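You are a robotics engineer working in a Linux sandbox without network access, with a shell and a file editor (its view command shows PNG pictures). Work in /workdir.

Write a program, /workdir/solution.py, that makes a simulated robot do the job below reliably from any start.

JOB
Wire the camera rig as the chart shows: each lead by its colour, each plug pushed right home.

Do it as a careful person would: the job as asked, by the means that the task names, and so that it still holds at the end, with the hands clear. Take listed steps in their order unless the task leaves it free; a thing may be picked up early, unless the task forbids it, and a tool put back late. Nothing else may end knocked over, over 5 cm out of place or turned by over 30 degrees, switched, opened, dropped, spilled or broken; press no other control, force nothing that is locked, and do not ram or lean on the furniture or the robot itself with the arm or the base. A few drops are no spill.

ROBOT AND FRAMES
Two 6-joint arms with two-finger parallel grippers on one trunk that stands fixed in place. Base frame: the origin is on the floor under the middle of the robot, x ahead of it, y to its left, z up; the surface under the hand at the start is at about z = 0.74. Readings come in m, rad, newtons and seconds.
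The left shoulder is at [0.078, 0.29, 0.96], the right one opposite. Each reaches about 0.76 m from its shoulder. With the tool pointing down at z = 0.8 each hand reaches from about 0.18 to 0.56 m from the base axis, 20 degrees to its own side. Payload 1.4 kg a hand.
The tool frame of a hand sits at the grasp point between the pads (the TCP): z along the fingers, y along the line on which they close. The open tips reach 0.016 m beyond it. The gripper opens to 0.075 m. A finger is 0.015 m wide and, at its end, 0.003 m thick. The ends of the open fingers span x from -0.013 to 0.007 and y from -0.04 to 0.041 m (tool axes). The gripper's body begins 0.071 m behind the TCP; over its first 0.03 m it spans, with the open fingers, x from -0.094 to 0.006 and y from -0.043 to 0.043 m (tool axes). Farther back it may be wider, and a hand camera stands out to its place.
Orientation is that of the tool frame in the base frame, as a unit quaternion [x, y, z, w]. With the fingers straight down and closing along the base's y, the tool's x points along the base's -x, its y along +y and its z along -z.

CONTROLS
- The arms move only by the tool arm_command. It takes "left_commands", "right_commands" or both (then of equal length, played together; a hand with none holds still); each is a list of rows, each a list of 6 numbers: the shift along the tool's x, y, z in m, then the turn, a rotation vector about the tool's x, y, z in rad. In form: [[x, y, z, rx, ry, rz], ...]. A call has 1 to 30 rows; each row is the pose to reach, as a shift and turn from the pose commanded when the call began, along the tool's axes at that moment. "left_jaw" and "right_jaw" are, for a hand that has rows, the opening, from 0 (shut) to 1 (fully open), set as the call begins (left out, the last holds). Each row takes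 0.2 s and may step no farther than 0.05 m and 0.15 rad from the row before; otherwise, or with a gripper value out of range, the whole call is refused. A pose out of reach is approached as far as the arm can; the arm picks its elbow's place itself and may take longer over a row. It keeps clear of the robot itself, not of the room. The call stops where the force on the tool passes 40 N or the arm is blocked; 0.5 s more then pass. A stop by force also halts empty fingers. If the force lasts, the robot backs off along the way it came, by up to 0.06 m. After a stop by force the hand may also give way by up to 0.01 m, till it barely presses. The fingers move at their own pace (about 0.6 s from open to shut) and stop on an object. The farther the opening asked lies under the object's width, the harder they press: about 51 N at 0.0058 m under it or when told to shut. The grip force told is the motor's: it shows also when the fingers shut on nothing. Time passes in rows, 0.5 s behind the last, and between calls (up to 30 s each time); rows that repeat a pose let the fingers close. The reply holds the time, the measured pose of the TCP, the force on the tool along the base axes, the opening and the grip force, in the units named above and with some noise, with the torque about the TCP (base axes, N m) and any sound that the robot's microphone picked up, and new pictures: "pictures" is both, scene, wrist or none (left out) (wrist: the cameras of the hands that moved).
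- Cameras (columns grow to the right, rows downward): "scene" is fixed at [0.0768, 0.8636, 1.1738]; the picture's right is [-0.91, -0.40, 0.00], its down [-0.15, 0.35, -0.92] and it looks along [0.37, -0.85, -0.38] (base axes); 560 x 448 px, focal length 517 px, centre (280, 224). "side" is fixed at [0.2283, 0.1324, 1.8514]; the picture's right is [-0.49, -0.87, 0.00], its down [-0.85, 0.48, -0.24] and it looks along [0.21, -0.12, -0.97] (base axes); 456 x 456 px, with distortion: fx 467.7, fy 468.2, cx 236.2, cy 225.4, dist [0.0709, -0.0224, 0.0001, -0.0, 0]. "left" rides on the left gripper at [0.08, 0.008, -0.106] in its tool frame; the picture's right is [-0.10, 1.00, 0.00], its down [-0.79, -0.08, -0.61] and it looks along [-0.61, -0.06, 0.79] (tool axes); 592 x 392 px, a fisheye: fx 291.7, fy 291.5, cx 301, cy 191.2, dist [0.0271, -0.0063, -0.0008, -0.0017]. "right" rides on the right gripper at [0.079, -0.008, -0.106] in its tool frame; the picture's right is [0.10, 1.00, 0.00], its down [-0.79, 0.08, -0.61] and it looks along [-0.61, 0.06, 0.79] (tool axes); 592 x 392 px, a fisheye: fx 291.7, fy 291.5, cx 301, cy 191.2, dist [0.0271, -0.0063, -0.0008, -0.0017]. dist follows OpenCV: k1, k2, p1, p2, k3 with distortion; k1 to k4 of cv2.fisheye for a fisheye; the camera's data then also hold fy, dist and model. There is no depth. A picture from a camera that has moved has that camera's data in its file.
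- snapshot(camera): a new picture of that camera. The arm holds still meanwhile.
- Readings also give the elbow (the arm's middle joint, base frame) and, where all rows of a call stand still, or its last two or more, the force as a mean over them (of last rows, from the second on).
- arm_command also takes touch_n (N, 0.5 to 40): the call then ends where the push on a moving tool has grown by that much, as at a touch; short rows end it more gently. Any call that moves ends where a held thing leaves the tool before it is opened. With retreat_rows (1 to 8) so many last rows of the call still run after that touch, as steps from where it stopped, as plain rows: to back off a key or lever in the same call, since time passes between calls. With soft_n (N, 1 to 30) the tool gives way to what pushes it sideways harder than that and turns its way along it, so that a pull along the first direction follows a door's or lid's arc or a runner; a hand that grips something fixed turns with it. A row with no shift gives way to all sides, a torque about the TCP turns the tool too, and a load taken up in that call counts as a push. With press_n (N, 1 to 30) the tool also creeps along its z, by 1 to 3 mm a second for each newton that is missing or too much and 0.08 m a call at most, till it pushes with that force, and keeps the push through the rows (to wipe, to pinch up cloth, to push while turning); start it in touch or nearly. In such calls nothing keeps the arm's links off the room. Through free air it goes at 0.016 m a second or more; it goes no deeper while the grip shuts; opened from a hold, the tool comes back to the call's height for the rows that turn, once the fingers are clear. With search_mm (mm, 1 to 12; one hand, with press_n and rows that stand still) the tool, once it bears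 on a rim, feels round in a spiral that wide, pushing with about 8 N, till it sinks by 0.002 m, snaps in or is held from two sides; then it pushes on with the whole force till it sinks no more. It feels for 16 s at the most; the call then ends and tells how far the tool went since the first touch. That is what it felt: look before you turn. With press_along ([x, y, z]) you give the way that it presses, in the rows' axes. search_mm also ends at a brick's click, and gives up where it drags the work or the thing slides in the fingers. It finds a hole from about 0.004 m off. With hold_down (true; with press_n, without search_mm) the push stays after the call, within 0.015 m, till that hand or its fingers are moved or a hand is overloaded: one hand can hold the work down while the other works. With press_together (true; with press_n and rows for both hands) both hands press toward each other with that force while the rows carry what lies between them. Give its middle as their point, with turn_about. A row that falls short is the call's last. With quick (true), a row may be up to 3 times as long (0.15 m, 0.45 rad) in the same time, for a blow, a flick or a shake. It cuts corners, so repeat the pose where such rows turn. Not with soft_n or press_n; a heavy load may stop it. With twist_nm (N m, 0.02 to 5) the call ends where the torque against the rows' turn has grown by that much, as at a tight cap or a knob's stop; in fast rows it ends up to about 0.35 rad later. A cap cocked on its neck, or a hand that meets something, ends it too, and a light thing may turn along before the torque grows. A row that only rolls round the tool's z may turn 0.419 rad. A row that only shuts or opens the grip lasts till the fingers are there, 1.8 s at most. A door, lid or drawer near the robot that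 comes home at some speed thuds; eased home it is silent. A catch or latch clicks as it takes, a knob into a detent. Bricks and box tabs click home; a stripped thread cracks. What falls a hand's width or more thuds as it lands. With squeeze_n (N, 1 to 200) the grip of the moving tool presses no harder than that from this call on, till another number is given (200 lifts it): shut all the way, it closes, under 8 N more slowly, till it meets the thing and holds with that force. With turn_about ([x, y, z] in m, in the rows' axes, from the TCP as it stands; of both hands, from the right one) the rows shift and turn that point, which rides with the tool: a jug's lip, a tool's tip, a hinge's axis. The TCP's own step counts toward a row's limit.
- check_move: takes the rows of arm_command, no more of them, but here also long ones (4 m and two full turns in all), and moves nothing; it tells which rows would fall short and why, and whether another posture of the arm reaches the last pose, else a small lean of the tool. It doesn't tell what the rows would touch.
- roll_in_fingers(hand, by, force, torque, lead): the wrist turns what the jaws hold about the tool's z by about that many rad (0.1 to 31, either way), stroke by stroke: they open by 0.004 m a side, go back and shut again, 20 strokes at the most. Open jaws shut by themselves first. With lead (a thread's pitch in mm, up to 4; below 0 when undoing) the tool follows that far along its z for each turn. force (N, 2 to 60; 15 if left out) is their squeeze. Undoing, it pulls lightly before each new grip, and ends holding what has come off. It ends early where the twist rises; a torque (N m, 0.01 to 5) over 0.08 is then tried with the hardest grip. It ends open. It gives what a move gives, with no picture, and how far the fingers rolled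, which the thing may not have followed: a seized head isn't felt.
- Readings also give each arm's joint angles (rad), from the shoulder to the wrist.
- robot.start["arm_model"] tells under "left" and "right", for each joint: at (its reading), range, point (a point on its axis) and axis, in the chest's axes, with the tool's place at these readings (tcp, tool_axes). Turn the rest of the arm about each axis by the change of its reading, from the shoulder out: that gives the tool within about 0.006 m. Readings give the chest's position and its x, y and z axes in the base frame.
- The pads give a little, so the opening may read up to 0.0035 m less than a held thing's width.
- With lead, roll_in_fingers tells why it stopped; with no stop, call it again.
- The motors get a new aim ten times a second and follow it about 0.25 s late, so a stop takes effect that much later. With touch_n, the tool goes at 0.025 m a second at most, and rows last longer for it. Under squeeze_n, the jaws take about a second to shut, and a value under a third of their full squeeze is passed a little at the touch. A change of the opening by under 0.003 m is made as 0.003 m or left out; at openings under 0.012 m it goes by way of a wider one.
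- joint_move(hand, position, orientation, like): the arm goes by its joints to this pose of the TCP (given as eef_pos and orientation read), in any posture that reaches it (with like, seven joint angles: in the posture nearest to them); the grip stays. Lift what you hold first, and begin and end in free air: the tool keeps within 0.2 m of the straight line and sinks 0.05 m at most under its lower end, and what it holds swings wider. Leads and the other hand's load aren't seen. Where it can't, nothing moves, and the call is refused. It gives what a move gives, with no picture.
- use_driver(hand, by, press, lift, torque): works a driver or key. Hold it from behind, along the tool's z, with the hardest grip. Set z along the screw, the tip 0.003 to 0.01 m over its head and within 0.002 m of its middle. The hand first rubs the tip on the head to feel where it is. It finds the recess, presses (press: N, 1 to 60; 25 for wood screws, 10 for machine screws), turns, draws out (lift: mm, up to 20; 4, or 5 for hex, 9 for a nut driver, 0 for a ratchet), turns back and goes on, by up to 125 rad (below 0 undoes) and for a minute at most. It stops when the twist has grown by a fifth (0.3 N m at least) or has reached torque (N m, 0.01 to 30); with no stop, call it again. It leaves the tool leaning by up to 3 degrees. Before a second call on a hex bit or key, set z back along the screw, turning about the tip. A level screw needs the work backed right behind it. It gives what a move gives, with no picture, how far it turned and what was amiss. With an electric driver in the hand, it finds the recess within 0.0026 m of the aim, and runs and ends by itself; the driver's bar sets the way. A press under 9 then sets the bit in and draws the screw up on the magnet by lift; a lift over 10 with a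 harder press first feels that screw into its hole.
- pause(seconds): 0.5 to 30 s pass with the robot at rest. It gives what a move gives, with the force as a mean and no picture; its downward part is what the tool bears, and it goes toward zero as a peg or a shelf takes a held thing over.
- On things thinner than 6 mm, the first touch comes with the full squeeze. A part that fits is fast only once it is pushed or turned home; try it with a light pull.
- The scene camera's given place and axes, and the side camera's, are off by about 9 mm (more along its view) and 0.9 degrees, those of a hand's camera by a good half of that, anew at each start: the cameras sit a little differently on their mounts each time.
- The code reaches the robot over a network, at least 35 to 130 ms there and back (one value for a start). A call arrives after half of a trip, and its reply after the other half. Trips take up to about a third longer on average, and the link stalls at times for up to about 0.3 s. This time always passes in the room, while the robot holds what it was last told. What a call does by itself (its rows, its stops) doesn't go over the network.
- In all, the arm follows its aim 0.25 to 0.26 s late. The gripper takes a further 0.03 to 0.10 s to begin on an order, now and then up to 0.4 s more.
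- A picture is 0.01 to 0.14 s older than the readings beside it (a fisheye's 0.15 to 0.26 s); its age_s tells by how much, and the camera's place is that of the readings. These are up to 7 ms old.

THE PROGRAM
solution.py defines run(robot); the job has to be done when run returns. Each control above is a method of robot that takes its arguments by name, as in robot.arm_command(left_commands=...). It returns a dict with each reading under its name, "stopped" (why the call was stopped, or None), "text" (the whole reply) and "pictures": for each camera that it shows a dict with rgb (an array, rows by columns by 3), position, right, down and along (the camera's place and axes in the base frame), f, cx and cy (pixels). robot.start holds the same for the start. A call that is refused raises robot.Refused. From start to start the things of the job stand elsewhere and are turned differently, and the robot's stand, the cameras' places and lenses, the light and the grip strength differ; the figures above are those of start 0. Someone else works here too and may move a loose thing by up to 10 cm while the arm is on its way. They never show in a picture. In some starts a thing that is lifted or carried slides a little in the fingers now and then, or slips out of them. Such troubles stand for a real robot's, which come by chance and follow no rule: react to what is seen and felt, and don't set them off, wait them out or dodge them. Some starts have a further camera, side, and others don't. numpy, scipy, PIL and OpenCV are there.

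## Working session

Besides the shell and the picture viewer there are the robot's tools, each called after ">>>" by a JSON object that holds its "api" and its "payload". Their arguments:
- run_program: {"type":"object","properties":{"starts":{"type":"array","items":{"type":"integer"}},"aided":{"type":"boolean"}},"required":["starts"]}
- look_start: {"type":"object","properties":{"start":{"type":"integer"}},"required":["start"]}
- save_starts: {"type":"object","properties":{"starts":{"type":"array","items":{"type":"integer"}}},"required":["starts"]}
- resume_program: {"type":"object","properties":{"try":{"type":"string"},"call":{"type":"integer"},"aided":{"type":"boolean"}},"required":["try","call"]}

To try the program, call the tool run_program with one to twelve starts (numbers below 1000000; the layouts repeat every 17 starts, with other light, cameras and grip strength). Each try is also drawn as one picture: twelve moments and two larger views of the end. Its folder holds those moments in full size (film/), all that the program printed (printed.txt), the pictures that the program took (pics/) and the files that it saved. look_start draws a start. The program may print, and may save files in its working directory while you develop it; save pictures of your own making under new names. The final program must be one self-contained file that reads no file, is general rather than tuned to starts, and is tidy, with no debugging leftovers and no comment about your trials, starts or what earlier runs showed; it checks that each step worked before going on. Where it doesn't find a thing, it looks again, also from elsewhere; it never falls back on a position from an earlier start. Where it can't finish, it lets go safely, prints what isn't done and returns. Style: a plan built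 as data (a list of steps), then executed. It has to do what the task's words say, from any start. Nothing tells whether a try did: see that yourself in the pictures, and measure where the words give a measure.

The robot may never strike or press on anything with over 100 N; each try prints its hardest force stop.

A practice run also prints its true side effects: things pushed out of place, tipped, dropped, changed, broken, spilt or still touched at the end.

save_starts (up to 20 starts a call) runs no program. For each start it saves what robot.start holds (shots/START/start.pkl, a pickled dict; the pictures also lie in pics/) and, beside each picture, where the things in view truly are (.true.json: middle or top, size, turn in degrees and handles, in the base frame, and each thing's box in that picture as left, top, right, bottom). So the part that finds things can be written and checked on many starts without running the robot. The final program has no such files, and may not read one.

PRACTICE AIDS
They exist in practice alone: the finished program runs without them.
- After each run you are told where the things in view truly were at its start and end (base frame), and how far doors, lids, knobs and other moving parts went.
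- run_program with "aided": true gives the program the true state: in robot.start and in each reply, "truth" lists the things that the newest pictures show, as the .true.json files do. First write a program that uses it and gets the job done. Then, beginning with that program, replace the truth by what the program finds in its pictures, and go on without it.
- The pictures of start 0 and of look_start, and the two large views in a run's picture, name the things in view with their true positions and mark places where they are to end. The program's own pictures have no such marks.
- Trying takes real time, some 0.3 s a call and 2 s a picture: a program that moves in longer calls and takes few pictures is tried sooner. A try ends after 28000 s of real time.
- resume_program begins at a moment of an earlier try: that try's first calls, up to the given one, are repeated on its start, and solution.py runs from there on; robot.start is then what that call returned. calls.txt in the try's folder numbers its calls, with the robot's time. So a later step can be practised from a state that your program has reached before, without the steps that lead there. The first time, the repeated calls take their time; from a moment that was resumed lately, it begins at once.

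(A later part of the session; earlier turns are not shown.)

```bash
cd /workdir && sed -n 1,420p lib.py
```

```text
"""Wires the camera rig: seven leads, fourteen plugs.

Everything is worked out in the rig's frame: the origin lies in the middle of the
devices' fronts at socket height, x points into the fronts, y to the left, z up.
"""
import contextlib
import copy
import itertools
import re
from collections import Counter

import cv2
import numpy as np
from scipy.ndimage import gaussian_filter1d
from scipy.spatial.transform import Rotation

MM = 0.001
DEG = np.pi / 180

# ------------------------------------------------------------------ geometry


def rotation(vector):
    return cv2.Rodrigues(np.asarray(vector, float))[0]


def skew(v):
    return np.array([[0, -v[2], v[1]], [v[2], 0, -v[0]], [-v[1], v[0], 0]])


class Pose:
    """A rigid frame: origin p and axes R (as columns)."""

    def __init__(self, p=(0, 0, 0), R=np.eye(3)):
        self.p, self.R = np.array(p, float), R

    def __matmul__(self, other):
        if isinstance(other, Pose):
            return Pose(self.p + self.R @ other.p, self.R @ other.R)
        return np.asarray(other) @ self.R.T + self.p

    def inv(self):
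        return Pose(-self.R.T @ self.p, self.R.T)

    def nudged(self, step):
        """Shifted by step[:3] and turned about its own origin by step[3:]."""
        return Pose(self.p + step[:3], rotation(step[3:]) @ self.R)

    def shifted(self, x=0.0, y=0.0, z=0.0):
        return Pose(self.p + (x, y, z), self.R)

    def minus(self, other):
        return np.r_[self.p - other.p, Rotation.from_matrix(self.R @ other.R.T).as_rotvec()]

    @property
    def yaw(self):
        return np.arctan2(-self.R[0, 1], self.R[1, 1])


def flat_pose(p, yaw=0.0):
    return Pose(p, rotation((0, 0, yaw)))


def tool_pose(p, yaw=0.0, tilt=0.0):
    """Fingers down and leaning forward by tilt, closing across the heading yaw."""
    return Pose(p, rotation((0, 0, yaw)) @ rotation((0, -tilt, 0)) @ np.diag([-1.0, 1.0, -1.0]))


class Lens:
    """The fisheye of a hand camera; points are in the camera's own axes."""

    def __init__(self, picture):
        self.f = np.array([picture["f"], picture.get("fy", picture["f"])])
        self.centre = np.array([picture["cx"], picture["cy"]])
        self.k = np.asarray(picture["dist"], float)

    def pixels(self, q):
        r = np.hypot(q[..., 0], q[..., 1]) + 1e-12
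        t = np.arctan2(r, q[..., 2])
        s, k = t * t, self.k
        bent = t * (1 + s * (k[0] + s * (k[1] + s * (k[2] + s * k[3]))))
        return q[..., :2] * (bent / r)[..., None] * self.f + self.centre

    def slopes(self, q):
        """How the pixels change with the points: n x 2 x 3."""
        here = self.pixels(q)
        return np.stack([(self.pixels(q + d) - here) / 1e-6 for d in np.eye(3) * 1e-6], -1)

    def motion_slopes(self, camera, points, pivot):
        """How the pixels of points change as they shift and turn about pivot: n x 2 x 6."""
        shift = self.slopes(camera.inv() @ points) @ camera.R.T
        return np.concatenate([shift, np.cross((points - pivot)[:, None], shift)], -1)


def sample(image, uv, mode=cv2.INTER_CUBIC):
    uv = np.asarray(uv, np.float32)
    if uv.ndim == 2:
        return cv2.remap(image, uv[:, None], None, mode)[:, 0]
    return cv2.remap(image, uv, None, mode)


def find_edges(image, uv, normals, reach):
    """Offset along each normal of the steepest fall of the image, and its strength.

    In an image of several channels any change counts as a fall.
    """
    t = np.arange(-reach - 2, reach + 2.01, 0.25)
    line = uv[:, None] + t[None, :, None] * normals[:, None]
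    side = 0.7 * normals[:, None, ::-1] * [1, -1]
    profile = sum(sample(image, line + k * side) for k in (-1, 0, 1)) / 3
    fall = -4 * gaussian_filter1d(profile, 2.0, axis=1, order=1)
    if fall.ndim == 3:
        fall = np.linalg.norm(fall, axis=2)
    i, rows = fall[:, 8:-8].argmax(1) + 8, np.arange(len(uv))
    a, b, c = fall[rows, i - 1], fall[rows, i], fall[rows, i + 1]
    offset = t[i] + 0.25 * np.clip(0.5 * (a - c) / np.minimum(a + c - 2 * b, -1e-6), -1, 1)
    return offset, np.where((i > 8) & (i < len(t) - 9), b, 0)


# ------------------------------------------------------------------- the rig

TABLE_Z = -41.8 * MM

# name: kind, y in mm, width of its lettering in mm
SOCKETS = {
    "NETWORK/LAN": ("lan", 386.5, 18.0),
    "RECORDER/LAN": ("lan", 296.5, 18.0),
    "RECORDER/CAM A": ("usb", 246.5, 28.45),
    "RECORDER/CAM B": ("usb", 196.5, 28.45),
    "CAMERA A/DATA": ("usb", 122.5, 23.5),
    "CAMERA A/SYNC": ("jack", 80.5, 24.2),
    "CAMERA B/DATA": ("usb", 17.5, 23.5),
    "CAMERA B/SYNC": ("jack", -24.5, 24.2),
    "TRIGGER/SYNC A": ("jack", -96.5, 32.8),
    "TRIGGER/SYNC B": ("jack", -141.5, 32.8),
    "TRIGGER/POWER": ("dc", -186.5, 32.7),
    "SUPPLY/TRIGGER": ("dc", -262.5, 34.7),
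    "SUPPLY/LAMP": ("dc", -310.5, 25.4),
    "LAMP/POWER": ("dc", -386.5, 32.7),
}
# name: y, z, width and height of its title in mm, light (1) or dark (-1) lettering
DEVICES = {
    "NETWORK": (386.5, 23.7, 53.2, 7.8, -1),
    "RECORDER": (246.5, 27.8, 81.5, 10.5, -1),
    "CAMERA A": (101.5, 27.9, 69.2, 9.7, 1),
    "CAMERA B": (-3.5, 27.9, 68.6, 9.7, 1),
    "TRIGGER": (-141.2, 27.8, 65.2, 10.5, -1),
    "SUPPLY": (-286.5, 27.8, 55.5, 10.5, -1),
    "LAMP": (-386.5, 27.9, 40.8, 10.7, -1),
}
HOLES = {"lan": (13.3, 9.5), "usb": (13.5, 6.0), "jack": (4.8,), "dc": (6.8,)}

# letter: advance, left and right bearing, in thousandths of the type size
GLYPHS = {
    "A": (722, 25, 25), "B": (722, 67, 44), "C": (722, 41, 24), "D": (722, 67, 42),
    "E": (667, 67, 38), "G": (778, 41, 57), "I": (278, 67, 67), "K": (722, 67, 10),
    "L": (611, 67, 30), "M": (833, 67, 67), "N": (722, 67, 67), "O": (778, 41, 41),
    "P": (667, 67, 33), "R": (722, 67, 20), "S": (667, 29, 36), "T": (611, 11, 11),
    "U": (722, 60, 62), "W": (944, 0, 0), "Y": (667, 17, 17), " ": (278, 0, 0),
}
KERNING = {" A": -37, "AT": -74, "TA": -74, "LY": -92}


def lettering(text):
    """The text in bold sans capitals, cropped to its ink."""
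    strip, x = np.zeros((69, 100 * len(text)), np.float32), 0
    for i, letter in enumerate(text):
        advance, left, right = GLYPHS[letter]
        if letter != " ":
            ink = np.zeros((160, 200), np.uint8)
            cv2.putText(ink, letter, (30, 120), cv2.FONT_HERSHEY_SIMPLEX, 3.0, 255, 14, cv2.LINE_AA)
            u, v, w, h = cv2.boundingRect(ink)
            a, b = round((x + left) / 10), round((x + advance - right) / 10)
            glyph = cv2.resize(ink[v:v + h, u:u + w], (b - a, 69), interpolation=cv2.INTER_AREA)
            strip[:, a:b] = np.maximum(strip[:, a:b], glyph / 255)
        x += advance + KERNING.get(text[i:i + 2], 0)
    inked = np.flatnonzero(strip.any(0))
    return strip[:, inked[0]:inked[-1] + 1]


def summit(scores):
    """Column, row and height of the best score, or None if it lies on the border."""
    _, top, _, (x, y) = cv2.minMaxLoc(scores)
    if not (0 < x < scores.shape[1] - 1 and 0 < y < scores.shape[0] - 1):
        return None
    n = scores[y - 1:y + 2, x - 1:x + 2].astype(float)
    mixed = (n[2, 2] + n[0, 0] - n[0, 2] - n[2, 0]) / 4
    curve = np.array([[n[1, 2] + n[1, 0] - 2 * top, mixed], [mixed, n[2, 1] + n[0, 1] - 2 * top]])
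    if np.linalg.det(curve) <= 0:
        return None
    slope = np.array([n[1, 2] - n[1, 0], n[2, 1] - n[0, 1]]) / 2
    dx, dy = np.clip(-np.linalg.solve(curve, slope), -1, 1)
    return x + dx, y + dy, top


class Front:
    """A drawing of the rig's front, cut into patches that can be found in pictures."""

    CELL, LEFT, TOP = 0.5, 450.0, 54.0
    SHAPE = (200, 1800)

    def __init__(self):
        self.patches = []
        fine = np.zeros((4 * self.SHAPE[0], 4 * self.SHAPE[1]), np.float32)
        for name, (y, z, width, height, shade) in DEVICES.items():
            self._write(fine, name, y, z, width, height, shade, -0.5)
        for name, (kind, y, width) in SOCKETS.items():
            device, label = name.split("/")
            height = 5.5 if label == "TRIGGER" else 6.7
            self._write(fine, label, y + 0.1, 13.0, width, height, DEVICES[device][4], 0.0)
            self._punch(fine, y, HOLES[kind])
        self.drawing = cv2.resize(fine, self.SHAPE[::-1], interpolation=cv2.INTER_AREA)
        self.points = np.array([patch[:3] for patch in self.patches]) * MM

    def _fine_place(self, y, z):
        return (self.LEFT - y) * 4 / self.CELL + 1.5, (self.TOP - z) * 4 / self.CELL + 1.5

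    def _write(self, fine, text, y, z, width, height, shade, x):
        ink = lettering(text)
        (u, v), (rows, columns) = self._fine_place(y, z), ink.shape
        su, sv = width * 4 / self.CELL / columns, height * 4 / self.CELL / rows
        warp = np.array([[su, 0, u - su * (columns - 1) / 2], [0, sv, v - sv * (rows - 1) / 2]])
        fine += shade * cv2.warpAffine(ink, warp, fine.shape[::-1])
        n = max(1, round(width / 13))
        for j in range(n):
            self.patches.append((x, y + width * (0.5 - (j + 0.5) / n), z, width / n / 2 + 1.5, height / 2 + 2))

    def _punch(self, fine, y, size):
        u, v = self._fine_place(y, 0.0)
        u0, v0 = int(u) - 80, int(v) - 60
        du, dv = np.meshgrid(np.arange(160) + u0 - u, np.arange(120) + v0 - v)
        half = np.array(size) * 2 / self.CELL + 0.5
        if len(size) == 1:
            hole = np.clip(half[0] - np.hypot(du, dv), 0, 1)
        else:
            hole = np.clip(half[0] - abs(du), 0, 1) * np.clip(half[1] - abs(dv), 0, 1)
        fine[v0:v0 + 120, u0:u0 + 160] -= hole
        self.patches.append((0.0, y, 0.0, size[0] / 2 + 3.5, size[-1] / 2 + 3.5))

    def match(self, view, camera, reach):
        """Rig points, the pixels where they are seen and weights, searched within reach mm."""
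        rows, columns = self.SHAPE
        y, z = np.meshgrid(self.LEFT - (4 * np.arange(columns // 4) + 1.5) * self.CELL,
                           self.TOP - (4 * np.arange(rows // 4) + 1.5) * self.CELL)
        uv = view.project(np.stack([0 * y, y, z], -1) * MM, camera).astype(np.float32)
        uv = cv2.resize(uv, (columns, rows))
        flat, free = sample(view.gray, uv), sample(view.open, uv, cv2.INTER_NEAREST)
        found, r = [], int(reach / self.CELL)
        for i, (_, y, z, half_w, half_h) in enumerate(self.patches):
            u, v = round((self.LEFT - y) / self.CELL), round((self.TOP - z) / self.CELL)
            a, b = int(half_w / self.CELL), int(half_h / self.CELL)
            su, sv = np.linalg.norm(uv[v, u + 1] - uv[v, u]), np.linalg.norm(uv[v + 1, u] - uv[v, u])
            if min(su, sv) < 0.55 * self.CELL or free[v - b:v + b + 1, u - a:u + a + 1].mean() < 0.97:
                continue
            pattern = self.drawing[v - b - 8:v + b + 9, u - a - 8:u + a + 9]
            pattern = cv2.GaussianBlur(pattern, (0, 0), 0.8 / su, sigmaY=0.8 / sv)[8:-8, 8:-8]
            window = flat[v - b - r:v + b + r + 1, u - a - r:u + a + r + 1]
            peak = summit(cv2.matchTemplate(window, pattern, cv2.TM_CCOEFF_NORMED))
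            if peak and peak[2] > 0.6:
                found.append((i, y - (peak[0] - r) * self.CELL, z - (peak[1] - r) * self.CELL, peak[2]))
        found = np.array(found).reshape(-1, 4)
        seen = view.project(np.c_[0 * found[:, 0], found[:, 1:3]] * MM, camera)
        return self.points[found[:, 0].astype(int)], seen, ((found[:, 3] - 0.5) / 0.4) ** 2

    def track(self, view, expected, spread, reaches=(8, 3, 2), start=None):
        """The camera's pose, its covariance and the number of patches that agree."""
        camera, prior, noise = start or expected, np.linalg.inv(spread), 0.3
        covariance, agreeing = spread, 0
        for reach in reaches:
            points, seen, weights = self.match(view, camera, reach)
            if len(points) < 4:
                return expected, spread, 0
            for turn in range(12):
                miss = view.project(points, camera) - seen
                slopes = -view.lens.motion_slopes(camera, points, camera.p)
                tolerance = 2 * max(noise, reach * 0.6 ** turn)
                w = weights / (1 + (miss ** 2).sum(1) / tolerance ** 2) ** 2 / noise ** 2
                covariance = np.linalg.inv(np.einsum("n,nik,nil->kl", w, slopes, slopes) + prior)
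                pull = np.einsum("n,nik,ni->k", w, slopes, miss) + prior @ camera.minus(expected)
                camera = camera.nudged(-covariance @ pull)
            agreeing = int((np.linalg.norm(view.project(points, camera) - seen, axis=1) < 0.6).sum())
        return camera, covariance, agreeing

    def guesses(self, view, camera):
        """Likely poses of the rig in the frame of camera, found by the devices' titles."""
        step, found = 3 * self.CELL, []
        drawing = cv2.GaussianBlur(self.drawing, (0, 0), 2.4)[::3, ::3]
        ys, zs = np.arange(0.7, -0.7, -step * MM), np.arange(0.88, 0.69, -step * MM)
        for x, yaw in itertools.product(np.arange(0.44, 0.70, 0.015), (0.0, -0.15, 0.15)):
            wall = flat_pose((x, camera.p[1], 0), yaw)
            grid = np.stack(np.broadcast_arrays(0.0, ys[None], zs[:, None]), -1)
            flat = sample(view.gray, view.project(wall @ grid, camera))
            for y, _, width, _, _ in DEVICES.values():
                u, a = round((self.LEFT - y) / step), int((width / 2 + 5) / step)
                scores = cv2.matchTemplate(flat, drawing[12:42, u - a:u + a + 1], cv2.TM_CCOEFF_NORMED)
                _, score, _, (column, row) = cv2.minMaxLoc(scores)
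                origin = (0, ys[column + a] - y * MM, zs[row] - (self.TOP - 12 * step) * MM)
                found.append((score, wall @ Pose(origin)))
        return [pose for _, pose in sorted(found, key=lambda item: -item[0])[:8]]


# --------------------------------------------------------------- the fingers

# Outline of a finger as the hand camera sees it: x, distance from the pad, z (tool axes).
FINGER = MM * np.array([[6.5, 21.5, -46.3], [6.3, 7.5, -12.3], [6.2, 2.6, 15.7], [5.5, 0.1, 15.0],
                        [-4.4, 0.0, 14.5], [-17.6, 0.1, 0.7], [-40.3, 1.6, -24.8]])
FINGER_ROOT = MM * np.array([[-90, 0, -70], [6, 10, -68]])
FINGER_KNUCKLE = MM * np.array([-56, 20, -46])
PALM = MM * np.array(list(itertools.product((-94, -45, 6), (-46, 0, 46), (-69, -110))), float)


def finger_points(points, width, side):
    return (points + [0, width / 2, 0]) * [1, side, 1]


def gripper_points(width):
    """A cloud of points that fills the fingers and the gripper's body."""
    finger = np.vstack([FINGER, FINGER_ROOT, FINGER_KNUCKLE, FINGER[-3:] + [0, 0.003, 0]])
    return np.array([a + (b - a) * share
                     for corners in (finger_points(finger, width, 1), finger_points(finger, width, -1), PALM)
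                     for a, b in itertools.combinations(corners, 2) for share in np.linspace(0, 1, 7)])


def finger_outline(width):
    """Points on both fingers' outlines and the outlines' directions there."""
    points, directions = [], []
    for side in (1, -1):
        corners = finger_points(FINGER, width, side)
        for a, b, n in zip(corners[:-1], corners[1:], (8, 8, 1, 3, 4, 8)):
            points += [a + (b - a) * (i + 1) / (n + 1) for i in range(n)]
            directions += [side * (b - a) / np.linalg.norm(b - a)] * n
    return np.array(points), np.array(directions)


def outline_pixels(lens, mount, width):
    """Points on the fingers' outlines, their pixels and the pixels' inward normals."""
    points, directions = finger_outline(width)
    uv = lens.pixels(mount.inv() @ points)
    along = lens.pixels(mount.inv() @ (points + 1e-4 * directions)) - uv
    return points, uv, along[:, ::-1] * [1, -1] / np.linalg.norm(along, axis=1)[:, None]


def guess_mounts(shots, nominal):
    """The shifts of the camera that best put the dark fingers inside their outlines."""
    across, along = np.arange(-16, 16.1, 1.6) * MM, np.arange(-36, 36.1, 3) * MM
    shifts = np.array(list(itertools.product(across, across, along))) @ nominal.R.T
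    scores = np.zeros(len(shifts))
    for picture, width in shots:
        lens, shade = Lens(picture), np.log(cv2.GaussianBlur(picture["rgb"][..., 2] + np.float32(5), (0, 0), 1.2))
        points, _, inward = outline_pixels(lens, nominal, width)
        uv = lens.pixels(nominal.inv() @ (points - shifts[:, None]))
        outside, inside = (sample(shade, uv + k * inward, cv2.INTER_LINEAR) for k in (-3.5, 3.5))
        scores += np.clip(outside - inside, -0.4, 0.4).sum(1)
    return [nominal.shifted(*shift) for shift in shifts[np.argsort(-scores)[:5]]]


def refine_mount(shots, mount, nominal):
    prior = np.diag(1 / np.repeat([8 * MM, 0.008], 3) ** 2)
    for reach in (6, 4, 3, 2, 2):
        normal, pull, agreeing = prior.copy(), prior @ mount.minus(nominal), []
        for picture, width in shots:
            lens = Lens(picture)
            points, uv, inward = outline_pixels(lens, mount, width)
            offset, strength = find_edges(picture["rgb"][..., 2].astype(np.float32), uv, inward, reach)
            slopes = -np.einsum("ni,nik->nk", inward, lens.motion_slopes(mount, points, mount.p))
            w = (strength > 3) / (1 + (offset / (0.02 * reach ** 2 + 0.1 * reach)) ** 2) / 0.2 ** 2
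            normal += slopes.T @ (w[:, None] * slopes)
            pull -= slopes.T @ (w * offset)
            agreeing.append((strength > 3) & (abs(offset) < 0.6))
        mount = mount.nudged(-np.linalg.solve(normal, pull))
    return mount, float(np.mean(agreeing))


def fit_mount(shots, nominal):
    """The camera's true pose in the tool frame and how well it fits the fingers in (picture, opening) pairs."""
    return max((refine_mount(shots, guess, nominal) for guess in guess_mounts(shots, nominal)), key=lambda fit: fit[1])


# ------------------------------------------------------------------ pictures

TABLE_RGB = np.array([63.0, 90.0, 110.0])
# colour of a lead: its RGB where the table reads TABLE_RGB, and a mix of RGB that brings it out
PAINTS = {
    "white": ((164, 162, 147), (1.0, 0.0, -0.57)),
    "red": ((138, 46, 37), (1.0, -1.0, 0.0)),
    "green": ((48, 102, 57), (-0.5, 1.0, -0.6)),
    "yellow": ((148, 122, 29), (0.5, 0.5, -0.8)),
    "purple": ((70, 47, 88), (0.6, -1.0, 0.45)),
    "black": ((40, 42, 41), (0.0, -0.3, -0.5)),
    "orange": ((170, 93, 38), (0.9, 0.0, -0.6)),
}
COLOURS = list(PAINTS)
BARE = len(COLOURS)


def softened(rgb):
    return cv2.GaussianBlur(rgb.astype(np.float32) + 1, (0, 0), 1.5)


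def tint(rgb):
    """Red and blue as against green."""
    return np.log(rgb[..., ::2] / rgb[..., 1:2])


def table_colour(rgb, table_tint):
    """The median colour of all that has the table's tint in a picture, or None."""
    soft = softened(rgb)[::3, ::3]
    table = (abs(tint(soft) - table_tint) < (0.17, 0.14)).all(2) & (soft[..., 1] > 35)
    return np.median(soft[table], 0) if table.sum() > 1500 else None


class View:
    """A hand camera's picture, balanced on the table's colour, with the gripper masked out."""

    def __init__(self, picture, mount, width, table):
        self.lens, self.camera, self.sighted = Lens(picture), None, False
        self.rgb = picture["rgb"].astype(np.float32) * np.float32(TABLE_RGB / table)
        self.glaring = (picture["rgb"][..., 0] > 248) & (picture["rgb"][..., 1] < 215)
        self.gray = cv2.cvtColor(self.rgb, cv2.COLOR_RGB2GRAY)
        rows, columns = self.gray.shape
```

```bash
cd /workdir && sed -n 420,964p lib.py
```

```text
        rows, columns = self.gray.shape
        self.free = np.zeros((rows, columns), np.uint8)
        cv2.circle(self.free, tuple(int(c) for c in self.lens.centre), 320, 1, -1)
        self.free[[0, -1]] = self.free[:, [0, -1]] = 0
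        palm = cv2.convexHull(self.project(PALM, mount).astype(np.float32))[:, 0]
        finger = np.vstack([FINGER, FINGER_ROOT])
        for corners in [palm] + [self.project(finger_points(finger, width, side), mount) for side in (1, -1)]:
            cv2.fillPoly(self.free, [corners.round().astype(np.int32)], 0)
        self.free = cv2.erode(self.free, np.ones((5, 5), np.uint8))
        self.open, self._paint = self.free.copy(), None

    def cover(self, shape, pose):
        """Marks what a plug at pose hides."""
        for part in shape.parts:
            seen = self.camera.inv() @ (pose @ part)
            if seen[:, 2].min() > 0.02:
                hull = cv2.convexHull(self.lens.pixels(seen).round().astype(np.int32))
                cv2.fillConvexPoly(self.open, hull, 0)
                cv2.polylines(self.open, [hull], True, 0, 7)

    def project(self, points, camera=None):
        return self.lens.pixels((camera or self.camera).inv() @ points)

    def paints_at(self, points):
        """The index of the colour seen at each point, or -1 where the gripper hides it."""
        uv = self.project(points)
        return np.where(sample(self.free, uv, cv2.INTER_NEAREST), sample(self.paint, uv, cv2.INTER_NEAREST), np.int8(-1))

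    @property
    def paint(self):
        """For each pixel the index of the lead colour that it shows; BARE for the table."""
        if self._paint is None:
            soft = cv2.GaussianBlur(self.rgb, (0, 0), 0.7) + 1
            red, green, blue = soft.transpose(2, 0, 1)
            clipped_orange = self.glaring & (abs(blue / green - 0.49) < 0.16)
            soft[clipped_orange, 0] = np.maximum(red, 1.7 * green)[clipped_orange]
            samples = np.array([PAINTS[c][0] for c in COLOURS] + [TABLE_RGB], np.float32)
            samples /= np.linalg.norm(samples, axis=1)[:, None]
            paint = (soft @ samples.T).argmax(2).astype(np.uint8)
            white, black = COLOURS.index("white"), COLOURS.index("black")
            neutral = (paint == white) | (paint == black)
            paint[neutral] = np.where(green[neutral] > 75, white, black)
            # A thin black cord takes on the table's tint; only the shadows beside other leads are as dark.
            light, near = (soft / TABLE_RGB)[..., 1:].max(2), np.ones((15, 15), np.uint8)
            dark = light < 0.56 * np.minimum(cv2.morphologyEx(light, cv2.MORPH_CLOSE, near), 1)
            paint[dark & (cv2.dilate(np.uint8((paint != BARE) & (paint != black)), near) == 0)] = black
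            block = np.ones((3, 3), np.uint8)
            core = cv2.morphologyEx(np.uint8(paint == black), cv2.MORPH_OPEN, block[:2, :2])
            paint[(cv2.dilate(core, block) > 0) & (paint == BARE) & (green < 75)] = black
            self._paint = paint
        return self._paint


# ----------------------------------------------------------------- the plugs

# body length, width, height, rounding; boot length and end diameters; nose length, width, height (mm)
SHAPES = {
    "lan": (32, 17, 14, 2, 13, 8.5, 4.8, 11, 11.8, 8),
    "usb": (32, 17, 12, 2, 12, 8.3, 4.9, 8, 12, 4.5),
    "jack": (32, 13, 13, 0.8, 13, 8.6, 4.8, 12.5, 3.5, 3.5),
    "dc": (32, 13, 13, 0.8, 13, 8.6, 4.8, 8.5, 5.5, 5.5),
}


def ring(x, diameter, n=28):
    a = np.arange(n) * 2 * np.pi / n
    return np.c_[np.full(n, x), diameter / 2 * np.cos(a), diameter / 2 * np.sin(a)]


class Shape:
    """A kind of plug as three convex parts; its origin is the shoulder, x runs along the nose."""

    def __init__(self, kind, on_edge=False):
        length, width, height, r, boot, d0, d1, nose, nose_w, nose_h = np.array(SHAPES[kind]) * MM
        if on_edge:
            width, height, nose_w, nose_h = height, width, nose_h, nose_w
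        self.kind, self.round, self.on_edge = kind, kind in ("jack", "dc"), on_edge
        self.length, self.width, self.height, self.nose, self.boot = length, width, height, nose, boot
        signs = np.array(list(itertools.product((-1, 1), repeat=3)))
        if self.round:
            profile = ((0, 2), (0.3, 0.6), (1, 0))
            body = np.vstack([ring(x, width - cut * r) for inset, cut in profile
                              for x in (-inset * r, inset * r - length)])
            tip = np.vstack([ring(0, nose_w, 16), ring(nose, nose_w, 16)])
        else:
            bulges = np.array(list(itertools.product((0.0, 1.0), repeat=3))[1:])
            corner = np.array([length, width, height]) / 2 - r + r * bulges / np.linalg.norm(bulges, axis=1)[:, None]
            body = (signs[:, None] * corner).reshape(-1, 3) - [length / 2, 0, 0]
            tip = signs * np.array([nose, nose_w, nose_h]) / 2 + [nose / 2, 0, 0]
        self.parts = [body, np.vstack([ring(-length, d0), ring(-length - boot, d1)]), tip]
        # Only a LAN plug's nose has the colour of its body.
        self.painted = self.parts if kind == "lan" else self.parts[:2]

    def behind(self, x):
        """The same plug, cut down to its boot and the part of its body that lies behind x."""
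        cut = copy.copy(self)
        cut.painted = [self.parts[0][self.parts[0][:, 0] < x + 1.5 * MM], self.parts[1]]
        return cut

    def lying(self, x, y, yaw):
        return flat_pose((x, y, TABLE_Z + self.height / 2), yaw)

    def outline(self, view, pose, step=1.5):
        """Points and outward normals along the silhouette of the painted parts."""
        hulls = []
        for part in self.painted:
            uv = view.project(pose @ part)
            order = cv2.convexHull(uv.astype(np.float32), returnPoints=False)[:, 0]
            corners = uv[order]
            sides = np.roll(corners, -1, 0) - corners
            lengths = np.linalg.norm(sides, axis=1) + 1e-9
            normals = sides[:, ::-1] * [1, -1] / lengths[:, None]
            normals *= np.sign(((corners - corners.mean(0)) * normals).sum())
            hulls.append((part[order], corners, sides, lengths, normals))
        found = []
        for k, (points, corners, sides, lengths, normals) in enumerate(hulls):
            run = np.r_[0, np.cumsum(lengths)]
            at = np.arange(step / 2, run[-1], step)
            i = np.searchsorted(run, at) - 1
            share = ((at - run[i]) / lengths[i])[:, None]
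            uv, ahead = corners[i] + share * sides[i], np.roll(points, -1, 0)
            keep = np.ones(len(at), bool) if k != 1 else points[i, 0] != ahead[i, 0]
            for m, other in enumerate(hulls):
                if m != k:
                    keep &= ((uv[:, None] - other[1]) * other[4]).sum(2).max(1) > 1.0
            local = points[i] + share * (ahead[i] - points[i])
            found.append(np.c_[local, normals[i]][keep])
        found = np.vstack(found)
        return pose @ found[:, :3], found[:, 3:]

    def fit(self, view, mix, expected, spread, reaches=(6, 4, 3, 2, 1.5, 1.5), start=None):
        """The plug's pose and the share of its outline that agrees; mix is the mix of RGB that brings it out."""
        pose, prior, agreeing = start or expected, np.linalg.inv(spread), 0.0
        contrast = view.rgb @ np.float32(mix)
        for reach in reaches:
            points, normals = self.outline(view, pose)
            uv = view.project(points)
            use = (sample(view.free, uv, cv2.INTER_NEAREST) > 0) if len(uv) else np.zeros(0, bool)
            if use.sum() < 15:
                return expected, 0.0
            points, normals, uv = points[use], normals[use], uv[use]
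            offset, strength = find_edges(contrast, uv, normals, reach)
            slopes = np.einsum("ni,nik->nk", normals, view.lens.motion_slopes(view.camera, points, pose.p))
            step, trust = np.zeros(6), np.clip((strength - 2) / 6, 0, 1)
            for tolerance in (reach, reach / 2, max(0.4, reach / 4)):
                w = trust / (1 + ((offset - slopes @ step) / tolerance) ** 2) ** 2 / 0.6 ** 2
                step = np.linalg.solve(slopes.T @ (w[:, None] * slopes) + prior,
                                       slopes.T @ (w * offset) - prior @ pose.minus(expected))
            pose = pose.nudged(step)
            agreeing = float(((abs(offset - slopes @ step) < 0.8) & (strength > 2.5)).mean())
        return pose, agreeing

    def seek(self, view, mix, expected, spread):
        """Like fit; where the outline agrees poorly, it also begins from before and behind the expected place."""
        best = self.fit(view, mix, expected, spread)
        for shift in (-0.005, 0.005) if best[1] < 0.7 else ():
            pose, agreeing = self.fit(view, mix, expected, spread, start=expected @ Pose((shift, 0, 0)))
            best = (pose, agreeing) if agreeing > best[1] + 0.1 else best
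        return best


def cord_courses():
    """The courses that a seated plug and its cord can take from the socket down to the table, the straightest first."""
    run = np.arange(-42, 150, 4) * MM
    bends = sorted(itertools.product(np.arange(-15, 16, 3) * DEG, range(-12, 13)), key=lambda bend: np.hypot(30 * bend[0], bend[1]))
    headings = np.array([(run > 0) * (turn + curve * run) for turn, curve in bends])
    fall = run.clip(0) / 0.18
    z = -0.039 * (6 * fall ** 2 - 8 * fall ** 3 + 3 * fall ** 4)
    x, y = (3.9 * MM * np.cumsum(part, 1) for part in (-np.cos(headings), np.sin(headings)))
    return np.stack(np.broadcast_arrays(x, y, z), -1)


COURSES = cord_courses()
STEP = 6 * MM


def course_scores(span):
    """Small scores for the courses, the best for that of a cord whose other end is plugged in so far to the left."""
    return -abs(COURSES[..., 1] - 0.38 * span * np.linspace(-0.3, 1, COURSES.shape[1]).clip(0) ** 2).mean(1)


class Ground:
    """A view laid flat, a millimetre to the cell, at the height of the lying plugs' axes."""

    LEVEL = TABLE_Z + 6.5 * MM

    def __init__(self, view):
        self.view, eye = view, view.camera.p
        self.xs, self.ys = np.arange(-450, 39) * MM, eye[1] + np.arange(-339, 339) * MM
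        grid = np.stack(np.broadcast_arrays(self.xs[None], self.ys[:, None], self.LEVEL), -1)
        uv = cv2.resize(view.project(grid[1::3, 1::3]).astype(np.float32), None, fx=3, fy=3)
        self.paint = sample(view.paint, uv, cv2.INTER_NEAREST)
        self.seen = sample(view.open, uv, cv2.INTER_NEAREST) > 0
        self.seen &= np.linalg.norm(grid - eye, axis=2) < 2.1 * (eye[2] - self.LEVEL)
        self.before_rig = grid[..., 0] < -0.011

    def cells(self, points):
        return (np.asarray(points)[..., :2] - (self.xs[0], self.ys[0])) / MM

    def shows(self, shape, pose):
        """Whether the whole of a plug that lies at pose is in view."""
        xs = np.linspace(-shape.length - shape.boot - 0.004, 0.002, 8)
        points = pose @ np.array([(x, y, 0) for x in xs for y in (-0.009, 0.009)])
        return sample(self.seen.view(np.uint8), self.cells(points), cv2.INTER_NEAREST).mean() > 0.9

    def plugs(self, colour, shape):
        """Where plugs of a colour seem to lie: (score, pose) pairs."""
        free = self.seen & self.before_rig
        own, table = free & (self.paint == COLOURS.index(colour)), free & (self.paint == BARE)
        inside = (own - 1.0 * table - 0.15 * (free & ~own & ~table)).astype(np.float32)
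        outside = own.astype(np.float32)
        mass = cv2.GaussianBlur(outside, (0, 0), 5.0) - cv2.blur(outside, (45, 45))
        found = []
        for _ in range(6):
            _, peak, _, (i, j) = cv2.minMaxLoc(mass)
            if peak < 0.3:
                break
            windows = [cv2.getRectSubPix(layer, (121, 121), (i, j)) for layer in (inside, outside)]
            spot = np.array([self.xs[i], self.ys[j], self.LEVEL])
            matches = sorted((self._match(shape, spot, yaw, windows) for yaw in np.arange(-180, 180, 10) * DEG),
                             key=lambda item: -item[0])
            opposite = next(item for item in matches if item[1].R[:, 0] @ matches[0][1].R[:, 0] < -0.5)
            score, pose = max(matches[0], opposite,
                              key=lambda item: item[0] + 0.07 * len(self.trail(colour, shape, item[1], 4)))
            cv2.circle(mass, (i, j), 12, 0, -1)
            if score > 0.45:
                found.append((score, pose))
                ends = self.cells(pose @ np.array([[0, 0, 0], [-shape.length, 0, 0]])).round().astype(int)
                cv2.line(mass, tuple(ends[0]), tuple(ends[1]), 0, 24)
        return found

    def trail(self, colour, shape, pose, most=22):
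        """Poses along a plug's cord, from its boot on, each heading toward the plug."""
        point, heading, found = pose @ np.array([-shape.length - shape.boot, 0, 0]), pose.yaw, []
        point[2], turns = TABLE_Z + 3 * MM, np.arange(-30, 31, 3) * DEG
        for _ in range(most):
            ways = np.c_[np.cos(heading + turns), np.sin(heading + turns), 0 * turns]
            paints = self.view.paints_at(point - ways[:, None] * np.arange(3, 25, 1.0)[:, None] * MM)
            shares = np.where(paints == COLOURS.index(colour), 1, 0.35 * (paints != BARE)).mean(1)
            best = (gaussian_filter1d(shares, 2.0, mode="constant") - 0.1 * turns ** 2).argmax()
            if shares[best] < 0.5 or point[0] > -0.012:
                break
            point, heading = point - STEP * ways[best], heading + turns[best]
            found.append(flat_pose(point, heading))
        return found

    def _match(self, shape, spot, yaw, windows):
        """The best place near spot for a plug that points along yaw, and its score."""
        middle, eye = shape.lying(0, 0, yaw) @ Pose((shape.length / 2, 0, 0)), self.view.camera.p
        masks = np.zeros((3, 101, 101), np.uint8)
        for mask, part in zip(masks, shape.painted):
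            rays = middle.shifted(*spot[:2]) @ part - eye
            corners = ((eye + rays * ((self.LEVEL - eye[2]) / rays[:, 2:]) - spot)[:, :2] / MM + 50) * 16
            cv2.fillConvexPoly(mask, cv2.convexHull(corners.astype(np.int32)), 1, shift=4)
        plug = masks.max(0)
        rim = np.float32(cv2.dilate(plug, np.ones((9, 9), np.uint8)) - plug)
        core = np.float32(cv2.erode(masks[0], np.ones((2, 2), np.uint8)) + 2 * (masks[1] > masks[0]))
        scores = cv2.matchTemplate(windows[0], core, cv2.TM_CCORR) - cv2.matchTemplate(windows[1], rim, cv2.TM_CCORR)
        _, score, _, (u, v) = cv2.minMaxLoc(scores / core.sum())
        return score, middle.shifted(spot[0] + (u - 10) * MM, spot[1] + (v - 10) * MM)


# ------------------------------------------------------------------ the arms

JOINTS = [0, 1, 3, 4, 5, 6]
ELBOW = 2


class Chain:
    """An arm's kinematics in the base frame."""

    def __init__(self, start, side):
        model = start["arm_model"][side]
        chest = Pose(start["chest position"], np.array(start["chest axes"], float).T)
        self.rest = np.array(model["at"])[JOINTS]
        self.limits = np.array(model["range"])[JOINTS]
        self.points = chest @ np.array(model["point"])[JOINTS]
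        axes = np.array(model["axis"])[JOINTS] @ chest.R.T
        self.axes = axes / np.linalg.norm(axes, axis=1)[:, None]
        tool = chest @ Pose(model["tcp"], np.array(model["tool_axes"]).T)
        self.tool = Pose(tool.p, Rotation.from_matrix(tool.R).as_matrix())

    def forward(self, q):
        """The tool's pose and its Jacobian."""
        link, points, axes = Pose(), [], []
        for axis, point, angle in zip(self.axes, self.points, q - self.rest):
            points.append(link @ point)
            axes.append(link.R @ axis)
            turn = rotation(axis * angle)
            link = link @ Pose(point - turn @ point, turn)
        tool = link @ self.tool
        return tool, np.vstack([np.cross(axes, tool.p - np.array(points)).T, np.transpose(axes)])

    def inverse(self, pose, q):
        """Joint angles near q that come as close to pose as the arm can."""
        for _ in range(30):
            tool, slopes = self.forward(q)
            miss = pose.minus(tool)
            if abs(miss).max() < 1e-6:
                break
            step = np.linalg.solve(slopes.T @ slopes + 1e-5 * np.eye(6), slopes.T @ miss)
            q = np.clip(q + step * min(1, 0.3 / abs(step).max()), *self.limits.T)
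        return q


class Hand:
    """One arm with its camera.

    The joints' readings are off by a steady bias and by play that changes as they move;
    a Kalman filter estimates both, and the base's pose in the rig's frame, from pictures.
    """

    PLAY = np.array([2.0, 2.0, 2.0, 3.0, 2.5, 2.5]) * 1e-3
    BACKLASH = np.array([2.8, 1.1, 0.5, 0.5, 0.5, 0.5]) * 1e-3
    FRICTION = np.array([2.8, 13.0, 4.8, 5.0, 5.6, 3.5]) * 1e-3
    STIFFNESS = np.array([80.0, 80.0, 80.0, 10.0, 10.0, 10.0])

    def __init__(self, robot, side, front):
        self.robot, self.side, self.front = robot, side, front
        self.sign = 1 if side == "left" else -1
        self.chain = Chain(robot.start, side)
        self.q = self.motors = self.chain.rest
        self.state = np.zeros(12)
        self.spread = np.diag(np.r_[np.full(6, 0.035), self.PLAY, 0.03, 0.03, 0.02, 0.003, 0.003, 0.06] ** 2)
        self.base = Pose()
        self.sag, self.drag = np.zeros(6), self.FRICTION + self.BACKLASH
        self.lag_spread = np.array([np.diag([0.25 * drag, 0.3 * drag]) ** 2 for drag in self.drag])
        self.load, self.sounds, self.stopped, self.adrift = None, [], None, False
        self.read(robot.start)
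        self.aim, self.commanded = self.q, self.chain.forward(self.q)[0]
        picture = robot.start["pictures"][side]
        axes = Rotation.from_matrix(np.array([picture[k] for k in ("right", "down", "along")]).T)
        self.mount = self.commanded.inv() @ Pose(picture["position"], axes.as_matrix())
        self.table, self.table_tint = TABLE_RGB, tint(TABLE_RGB)

    def read(self, reply, aims=()):
        """Takes in the readings of a reply; aims tell the way that the motors went to get there."""
        self.reply = reply
        reading = Pose(reply[self.side + "_eef_pos"], Rotation.from_quat(reply[self.side + "_orientation"]).as_matrix())
        counts = np.array(reply[self.side + "_joint angles"])[JOINTS]
        tool, slopes = self.chain.forward(counts)
        weights = np.repeat([0.12 * MM, 0.0008], 3) ** -2
        normal = slopes.T @ (weights[:, None] * slopes) + np.eye(6) / 0.0006 ** 2
        motors = counts + np.linalg.solve(normal, slopes.T @ (weights * reading.minus(tool)))
        q, self.motors = self._follow(aims, motors), motors
        kept = np.r_[np.ones(6), np.exp(-abs(q - self.q) / 0.02 - 0.05), np.ones(6)]
        self.state = self.state * kept[:12]
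        self.spread = self.spread * np.outer(kept, kept)
        self.spread[6:12, 6:12] += np.diag(self.PLAY ** 2 * (1 - kept[6:12] ** 2))
        self.spread[:6, :6] += np.eye(6) * 1e-5 * np.linalg.norm(q - self.q)
        self.q = q
        self.width = reply[self.side + "_gripper_width"]
        self.force = self.base.R @ reply.get(self.side + "_mean force", reply[self.side + "_contact_force"])

    def _follow(self, aims, motors):
        """Where the links have come to, as they trail the motors by the gears' backlash."""
        path, friction, q = [self.motors], self.drag - self.BACKLASH, self.q
        for aim in aims:
            path.append(np.clip(path[-1], aim + self.sag - friction, aim + self.sag + friction))
        travel = np.cumsum(abs(np.diff(path, axis=0, prepend=path[:1])), 0)
        for place in (*(path + (motors - path[-1]) * travel / (travel[-1] + 1e-9)), motors):
            q = np.clip(q, place - self.BACKLASH, place + self.BACKLASH)
        return q

    @property
    def bias(self):
        return self.state[:6] + self.state[6:]

    @property
    def tool(self):
        """Where the fingers truly are, in the rig's frame."""
        return self.base @ self.chain.forward(self.q + self.bias)[0]

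    def joints_for(self, pose, near=None):
        """Joint readings at which the fingers are at pose."""
        return self.chain.inverse(self.base.inv() @ pose, (self.q if near is None else near) + self.bias) - self.bias

    def _camera_model(self):
        """The camera's expected pose, and how it changes with the filter's state."""
        tool, slopes = self.chain.forward(self.q + self.bias)
        camera = tool @ self.mount
        slopes[:3] -= skew(camera.p - tool.p) @ slopes[3:]
        slopes = np.vstack([self.base.R @ slopes[:3], self.base.R @ slopes[3:]])
        camera = self.base @ camera
        by_base = np.eye(6)
        by_base[:3, 3:] = -skew(camera.p - self.base.p)
        return camera, np.hstack([slopes, slopes, by_base])

    def sample_table(self, picture, points):
        """Learns what tint this camera gives the table, from points of the table top that are in the picture."""
        view = self.view(picture)
        uv = view.project(points)
        shown = uv[sample(view.free, uv, cv2.INTER_NEAREST) > 0]
        self.table_tint = np.median(tint(sample(softened(picture["rgb"]), shown, cv2.INTER_NEAREST)), 0)

    def view(self, picture):
        table = table_colour(picture["rgb"], self.table_tint)
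        self.table = self.table if table is None else table
        view = View(picture, self.mount, self.width, self.table)
        view.camera = self.tool @ self.mount
        return view

    def sight(self, view, least=6):
        """Corrects the filter by the rig's lettering in view; tells whether enough of it was found."""
        expected, slopes = self._camera_model()
        spread = slopes @ self.spread @ slopes.T
        camera, covariance, view.patches = self.front.track(view, expected, spread)
        view.sighted = view.patches >= least
        if view.sighted:
            gain = self.spread @ slopes.T @ np.linalg.inv(spread)
            for _ in range(3):
                step = gain @ camera.minus(self._camera_model()[0])
                self.state, self.base = self.state + step[:12], self.base.nudged(step[12:])
            self.spread = self.spread - gain @ (spread - covariance) @ gain.T
        view.camera = self.tool @ self.mount
        return view.sighted

    def find_rig(self, view):
        """Looks for the rig anywhere in view; tells whether it was found."""
        loose, best = np.diag(np.repeat([0.03, 0.05], 3) ** 2), (0, None)
        for rig in self.front.guesses(view, view.camera):
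            camera, _, patches = self.front.track(view, rig.inv() @ view.camera, loose, (8, 8, 4, 2))
            best = max(best, (patches, camera), key=lambda item: item[0])
        if best[0] < 16:
            return False
        self.base = Pose(best[1].p - view.camera.p)
        _, slopes = self._camera_model()
        gain = self.spread @ slopes.T @ np.linalg.inv(slopes @ self.spread @ slopes.T)
        for _ in range(5):
            step = gain @ best[1].minus(self._camera_model()[0])
            self.state, self.base = self.state + step[:12], self.base.nudged(step[12:])
        if not self.sight(view):
            self.state, self.base = np.zeros(12), Pose()
        return view.sighted

    def reaches(self, pose, margin=0.01):
        """Whether the arm reaches pose with some room to spare, clear of the trunk and the other arm."""
        wrist = self.base.inv() @ pose @ np.array([0.05, 0, -0.16])
        if wrist[0] < 0.215 or self.sign * wrist[1] < -0.13:
            return False
        outward = pose.p - self.base @ self.chain.points[1]
        far = pose.shifted(*(margin * outward / np.linalg.norm(outward)))
        q = self.joints_for(far, self.chain.rest)
        miss = far.minus(self.base @ self.chain.forward(q + self.bias)[0])
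        return abs(miss).max() < 1e-4 and abs(q[:, None] - self.chain.limits).min() > 0.06 and q[ELBOW] > 0.5

    def send(self, aims, jaw=None, look=False, free=0, **options):
        """Plays joint aims as rows, the first free of them in free air; gives the view at their end if look is set."""
        rows, last = [], self.commanded
        longest = np.array([0.048, 0.145]) * (3 if options.get("quick") else 1)
        for k, aim in enumerate(aims):
            span = self.chain.forward(aim)[0].minus(last)
            n = max(1, int(np.ceil((np.linalg.norm(span.reshape(2, 3), axis=1) / longest).max())))
            rows += [(last.nudged(span * (i + 1) / n), k) for i in range(n)]
            last = rows[-1][0]
        if jaw is not None:
            options[self.side + "_jaw"] = float(np.clip(jaw / 0.075, 0, 1))
        self.stopped = None
        while rows and not self.stopped:
            part, rows = rows[:30], rows[30:]
            options[self.side + "_commands"] = [(self.commanded.inv() @ pose).minus(Pose()).tolist() for pose, _ in part]
            reply = self.robot.arm_command(pictures="wrist" if look and not rows else "none", **options)
            self.aim, self.commanded, short = aims[part[-1][1]], part[-1][0], "out of reach" in reply["text"]
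            self.stopped = reply["stopped"] or short
            self.read(reply, [aims[k] for _, k in part if k < free and not self.stopped])
            self.sounds += re.findall(r"[a-z]+", str(reply.get("heard", "")))
        if self.stopped:
            self.aim, self.commanded, self.adrift = self.motors, self.chain.forward(self.motors)[0], True
            if short:
                self.resync()
        if look:
            pictures = (self.robot.snapshot(camera=self.side) if rows else reply)["pictures"]
            return self.view(pictures[self.side])

    def resync(self):
        """A stop leaves the commanded pose known only roughly; this sets it anew. The hand must be in free air."""
        if self.adrift:
            with contextlib.suppress(self.robot.Refused):
                self.read(self.robot.joint_move(
                    hand=self.side, position=self.commanded.p.tolist(), like=list(self.reply[self.side + "_joint angles"]),
                    orientation=Rotation.from_matrix(self.commanded.R).as_quat().tolist()))
                self.adrift = False

    def heard(self, *sounds):
        """Whether one of these sounds came since they were last asked for."""
        before, self.sounds = self.sounds, [sound for sound in self.sounds if sound not in sounds]
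        return before != self.sounds

    def lead_for(self, force, point):
        """How far the joints' aims must lead for the tool to press with force at point."""
        tool, slopes = self.chain.forward(self.q + self.bias)
        force, arm = self.base.R.T @ force, self.base.inv() @ point - tool.p
        return slopes.T @ np.r_[force, np.cross(arm, force)] / self.STIFFNESS

    def _lines(self, waypoints, slow=0):
        """Joint readings along straight lines through poses, leg by leg; the last legs, slow of them, go gently."""
        legs, last = [[self.q]], self.tool
        for i, pose in enumerate(waypoints):
            span, leg = pose.minus(last), legs[-1][-1:]
            stride = 0.005 if i >= len(waypoints) - slow else 0.035
            n = int(np.ceil(max(np.linalg.norm(span[:3]) / stride, np.linalg.norm(span[3:]) / 0.1, 1)))
            for k in range(1, n + 1):
                leg.append(self.joints_for(last.nudged(span * k / n), leg[-1]))
            legs.append(leg[1:])
            last = pose
        return legs

    def _led(self, path):
        """Aims that lead each joint by its friction along a path of readings."""
        return [q - self.sag + np.clip((q - before) / 5e-4, -1, 1) * self.drag for before, q in zip(path, path[1:])]

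    def _play(self, aims, press=None, hold=2, **options):
        """Plays aims in free air and stays at the last; press is a further lead on the joints there."""
        rows = aims + ([] if press is None else [aims[-1] + press / 2, aims[-1] + press])
        return self.send(rows + rows[-1:] * hold, free=len(aims), **options)

    def move(self, *waypoints, slow=0, press=None, **options):
        """Goes in straight lines through poses."""
        legs = self._lines(waypoints, slow)
        path = sum(legs, [])
        view = self._play(self._led(path), press, **options)
        if press is None and not self.adrift:
            moved = (abs(path[-1] - legs[-2][-1]) > 0.008) & (abs(path[-1] - path[-2]) > 5e-4)
            self._learn(self.aim - self.q, np.sign(path[-1] - path[-2]), moved)
        return view

    def land(self, *waypoints, press=None):
        """Takes a run at the last, short leg, so that the play of every joint is taken up the same way each time."""
        path = sum(self._lines(waypoints[:-2]), [])
        start, goal = (self.joints_for(pose, path[-1]) for pose in waypoints[-2:])
        way = np.where(goal > start, 1, -1)
        swing = start - way * np.maximum(abs(goal - start), 0.007)
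        aims = self._led(path) + [swing - self.sag - way * self.drag] * 2
        aims += [start + (goal - start) * share - self.sag + way * self.drag for share in (0, 0, 1 / 3, 2 / 3, 1)]
        return self._play(aims, press, look=True)

    def _learn(self, lag, way, moved):
        """Adapts the sag and friction of the joints that moved to how far they lag."""
        for j in np.flatnonzero(moved):
            slope, spread = np.array([-1.0, way[j]]), self.lag_spread[j] + np.diag([3e-4, 2e-4]) ** 2
            doubt = np.sqrt(slope @ spread @ slope + 0.003 ** 2)
            gain = spread @ slope / doubt ** 2
            step = gain * np.clip(lag[j] - slope @ (self.sag[j], self.drag[j]), -2 * doubt, 2 * doubt)
            self.sag[j], self.drag[j] = self.sag[j] + step[0], max(self.drag[j] + step[1], self.BACKLASH[j] + 0.001)
            self.lag_spread[j] = spread - np.outer(gain, slope @ spread)
```

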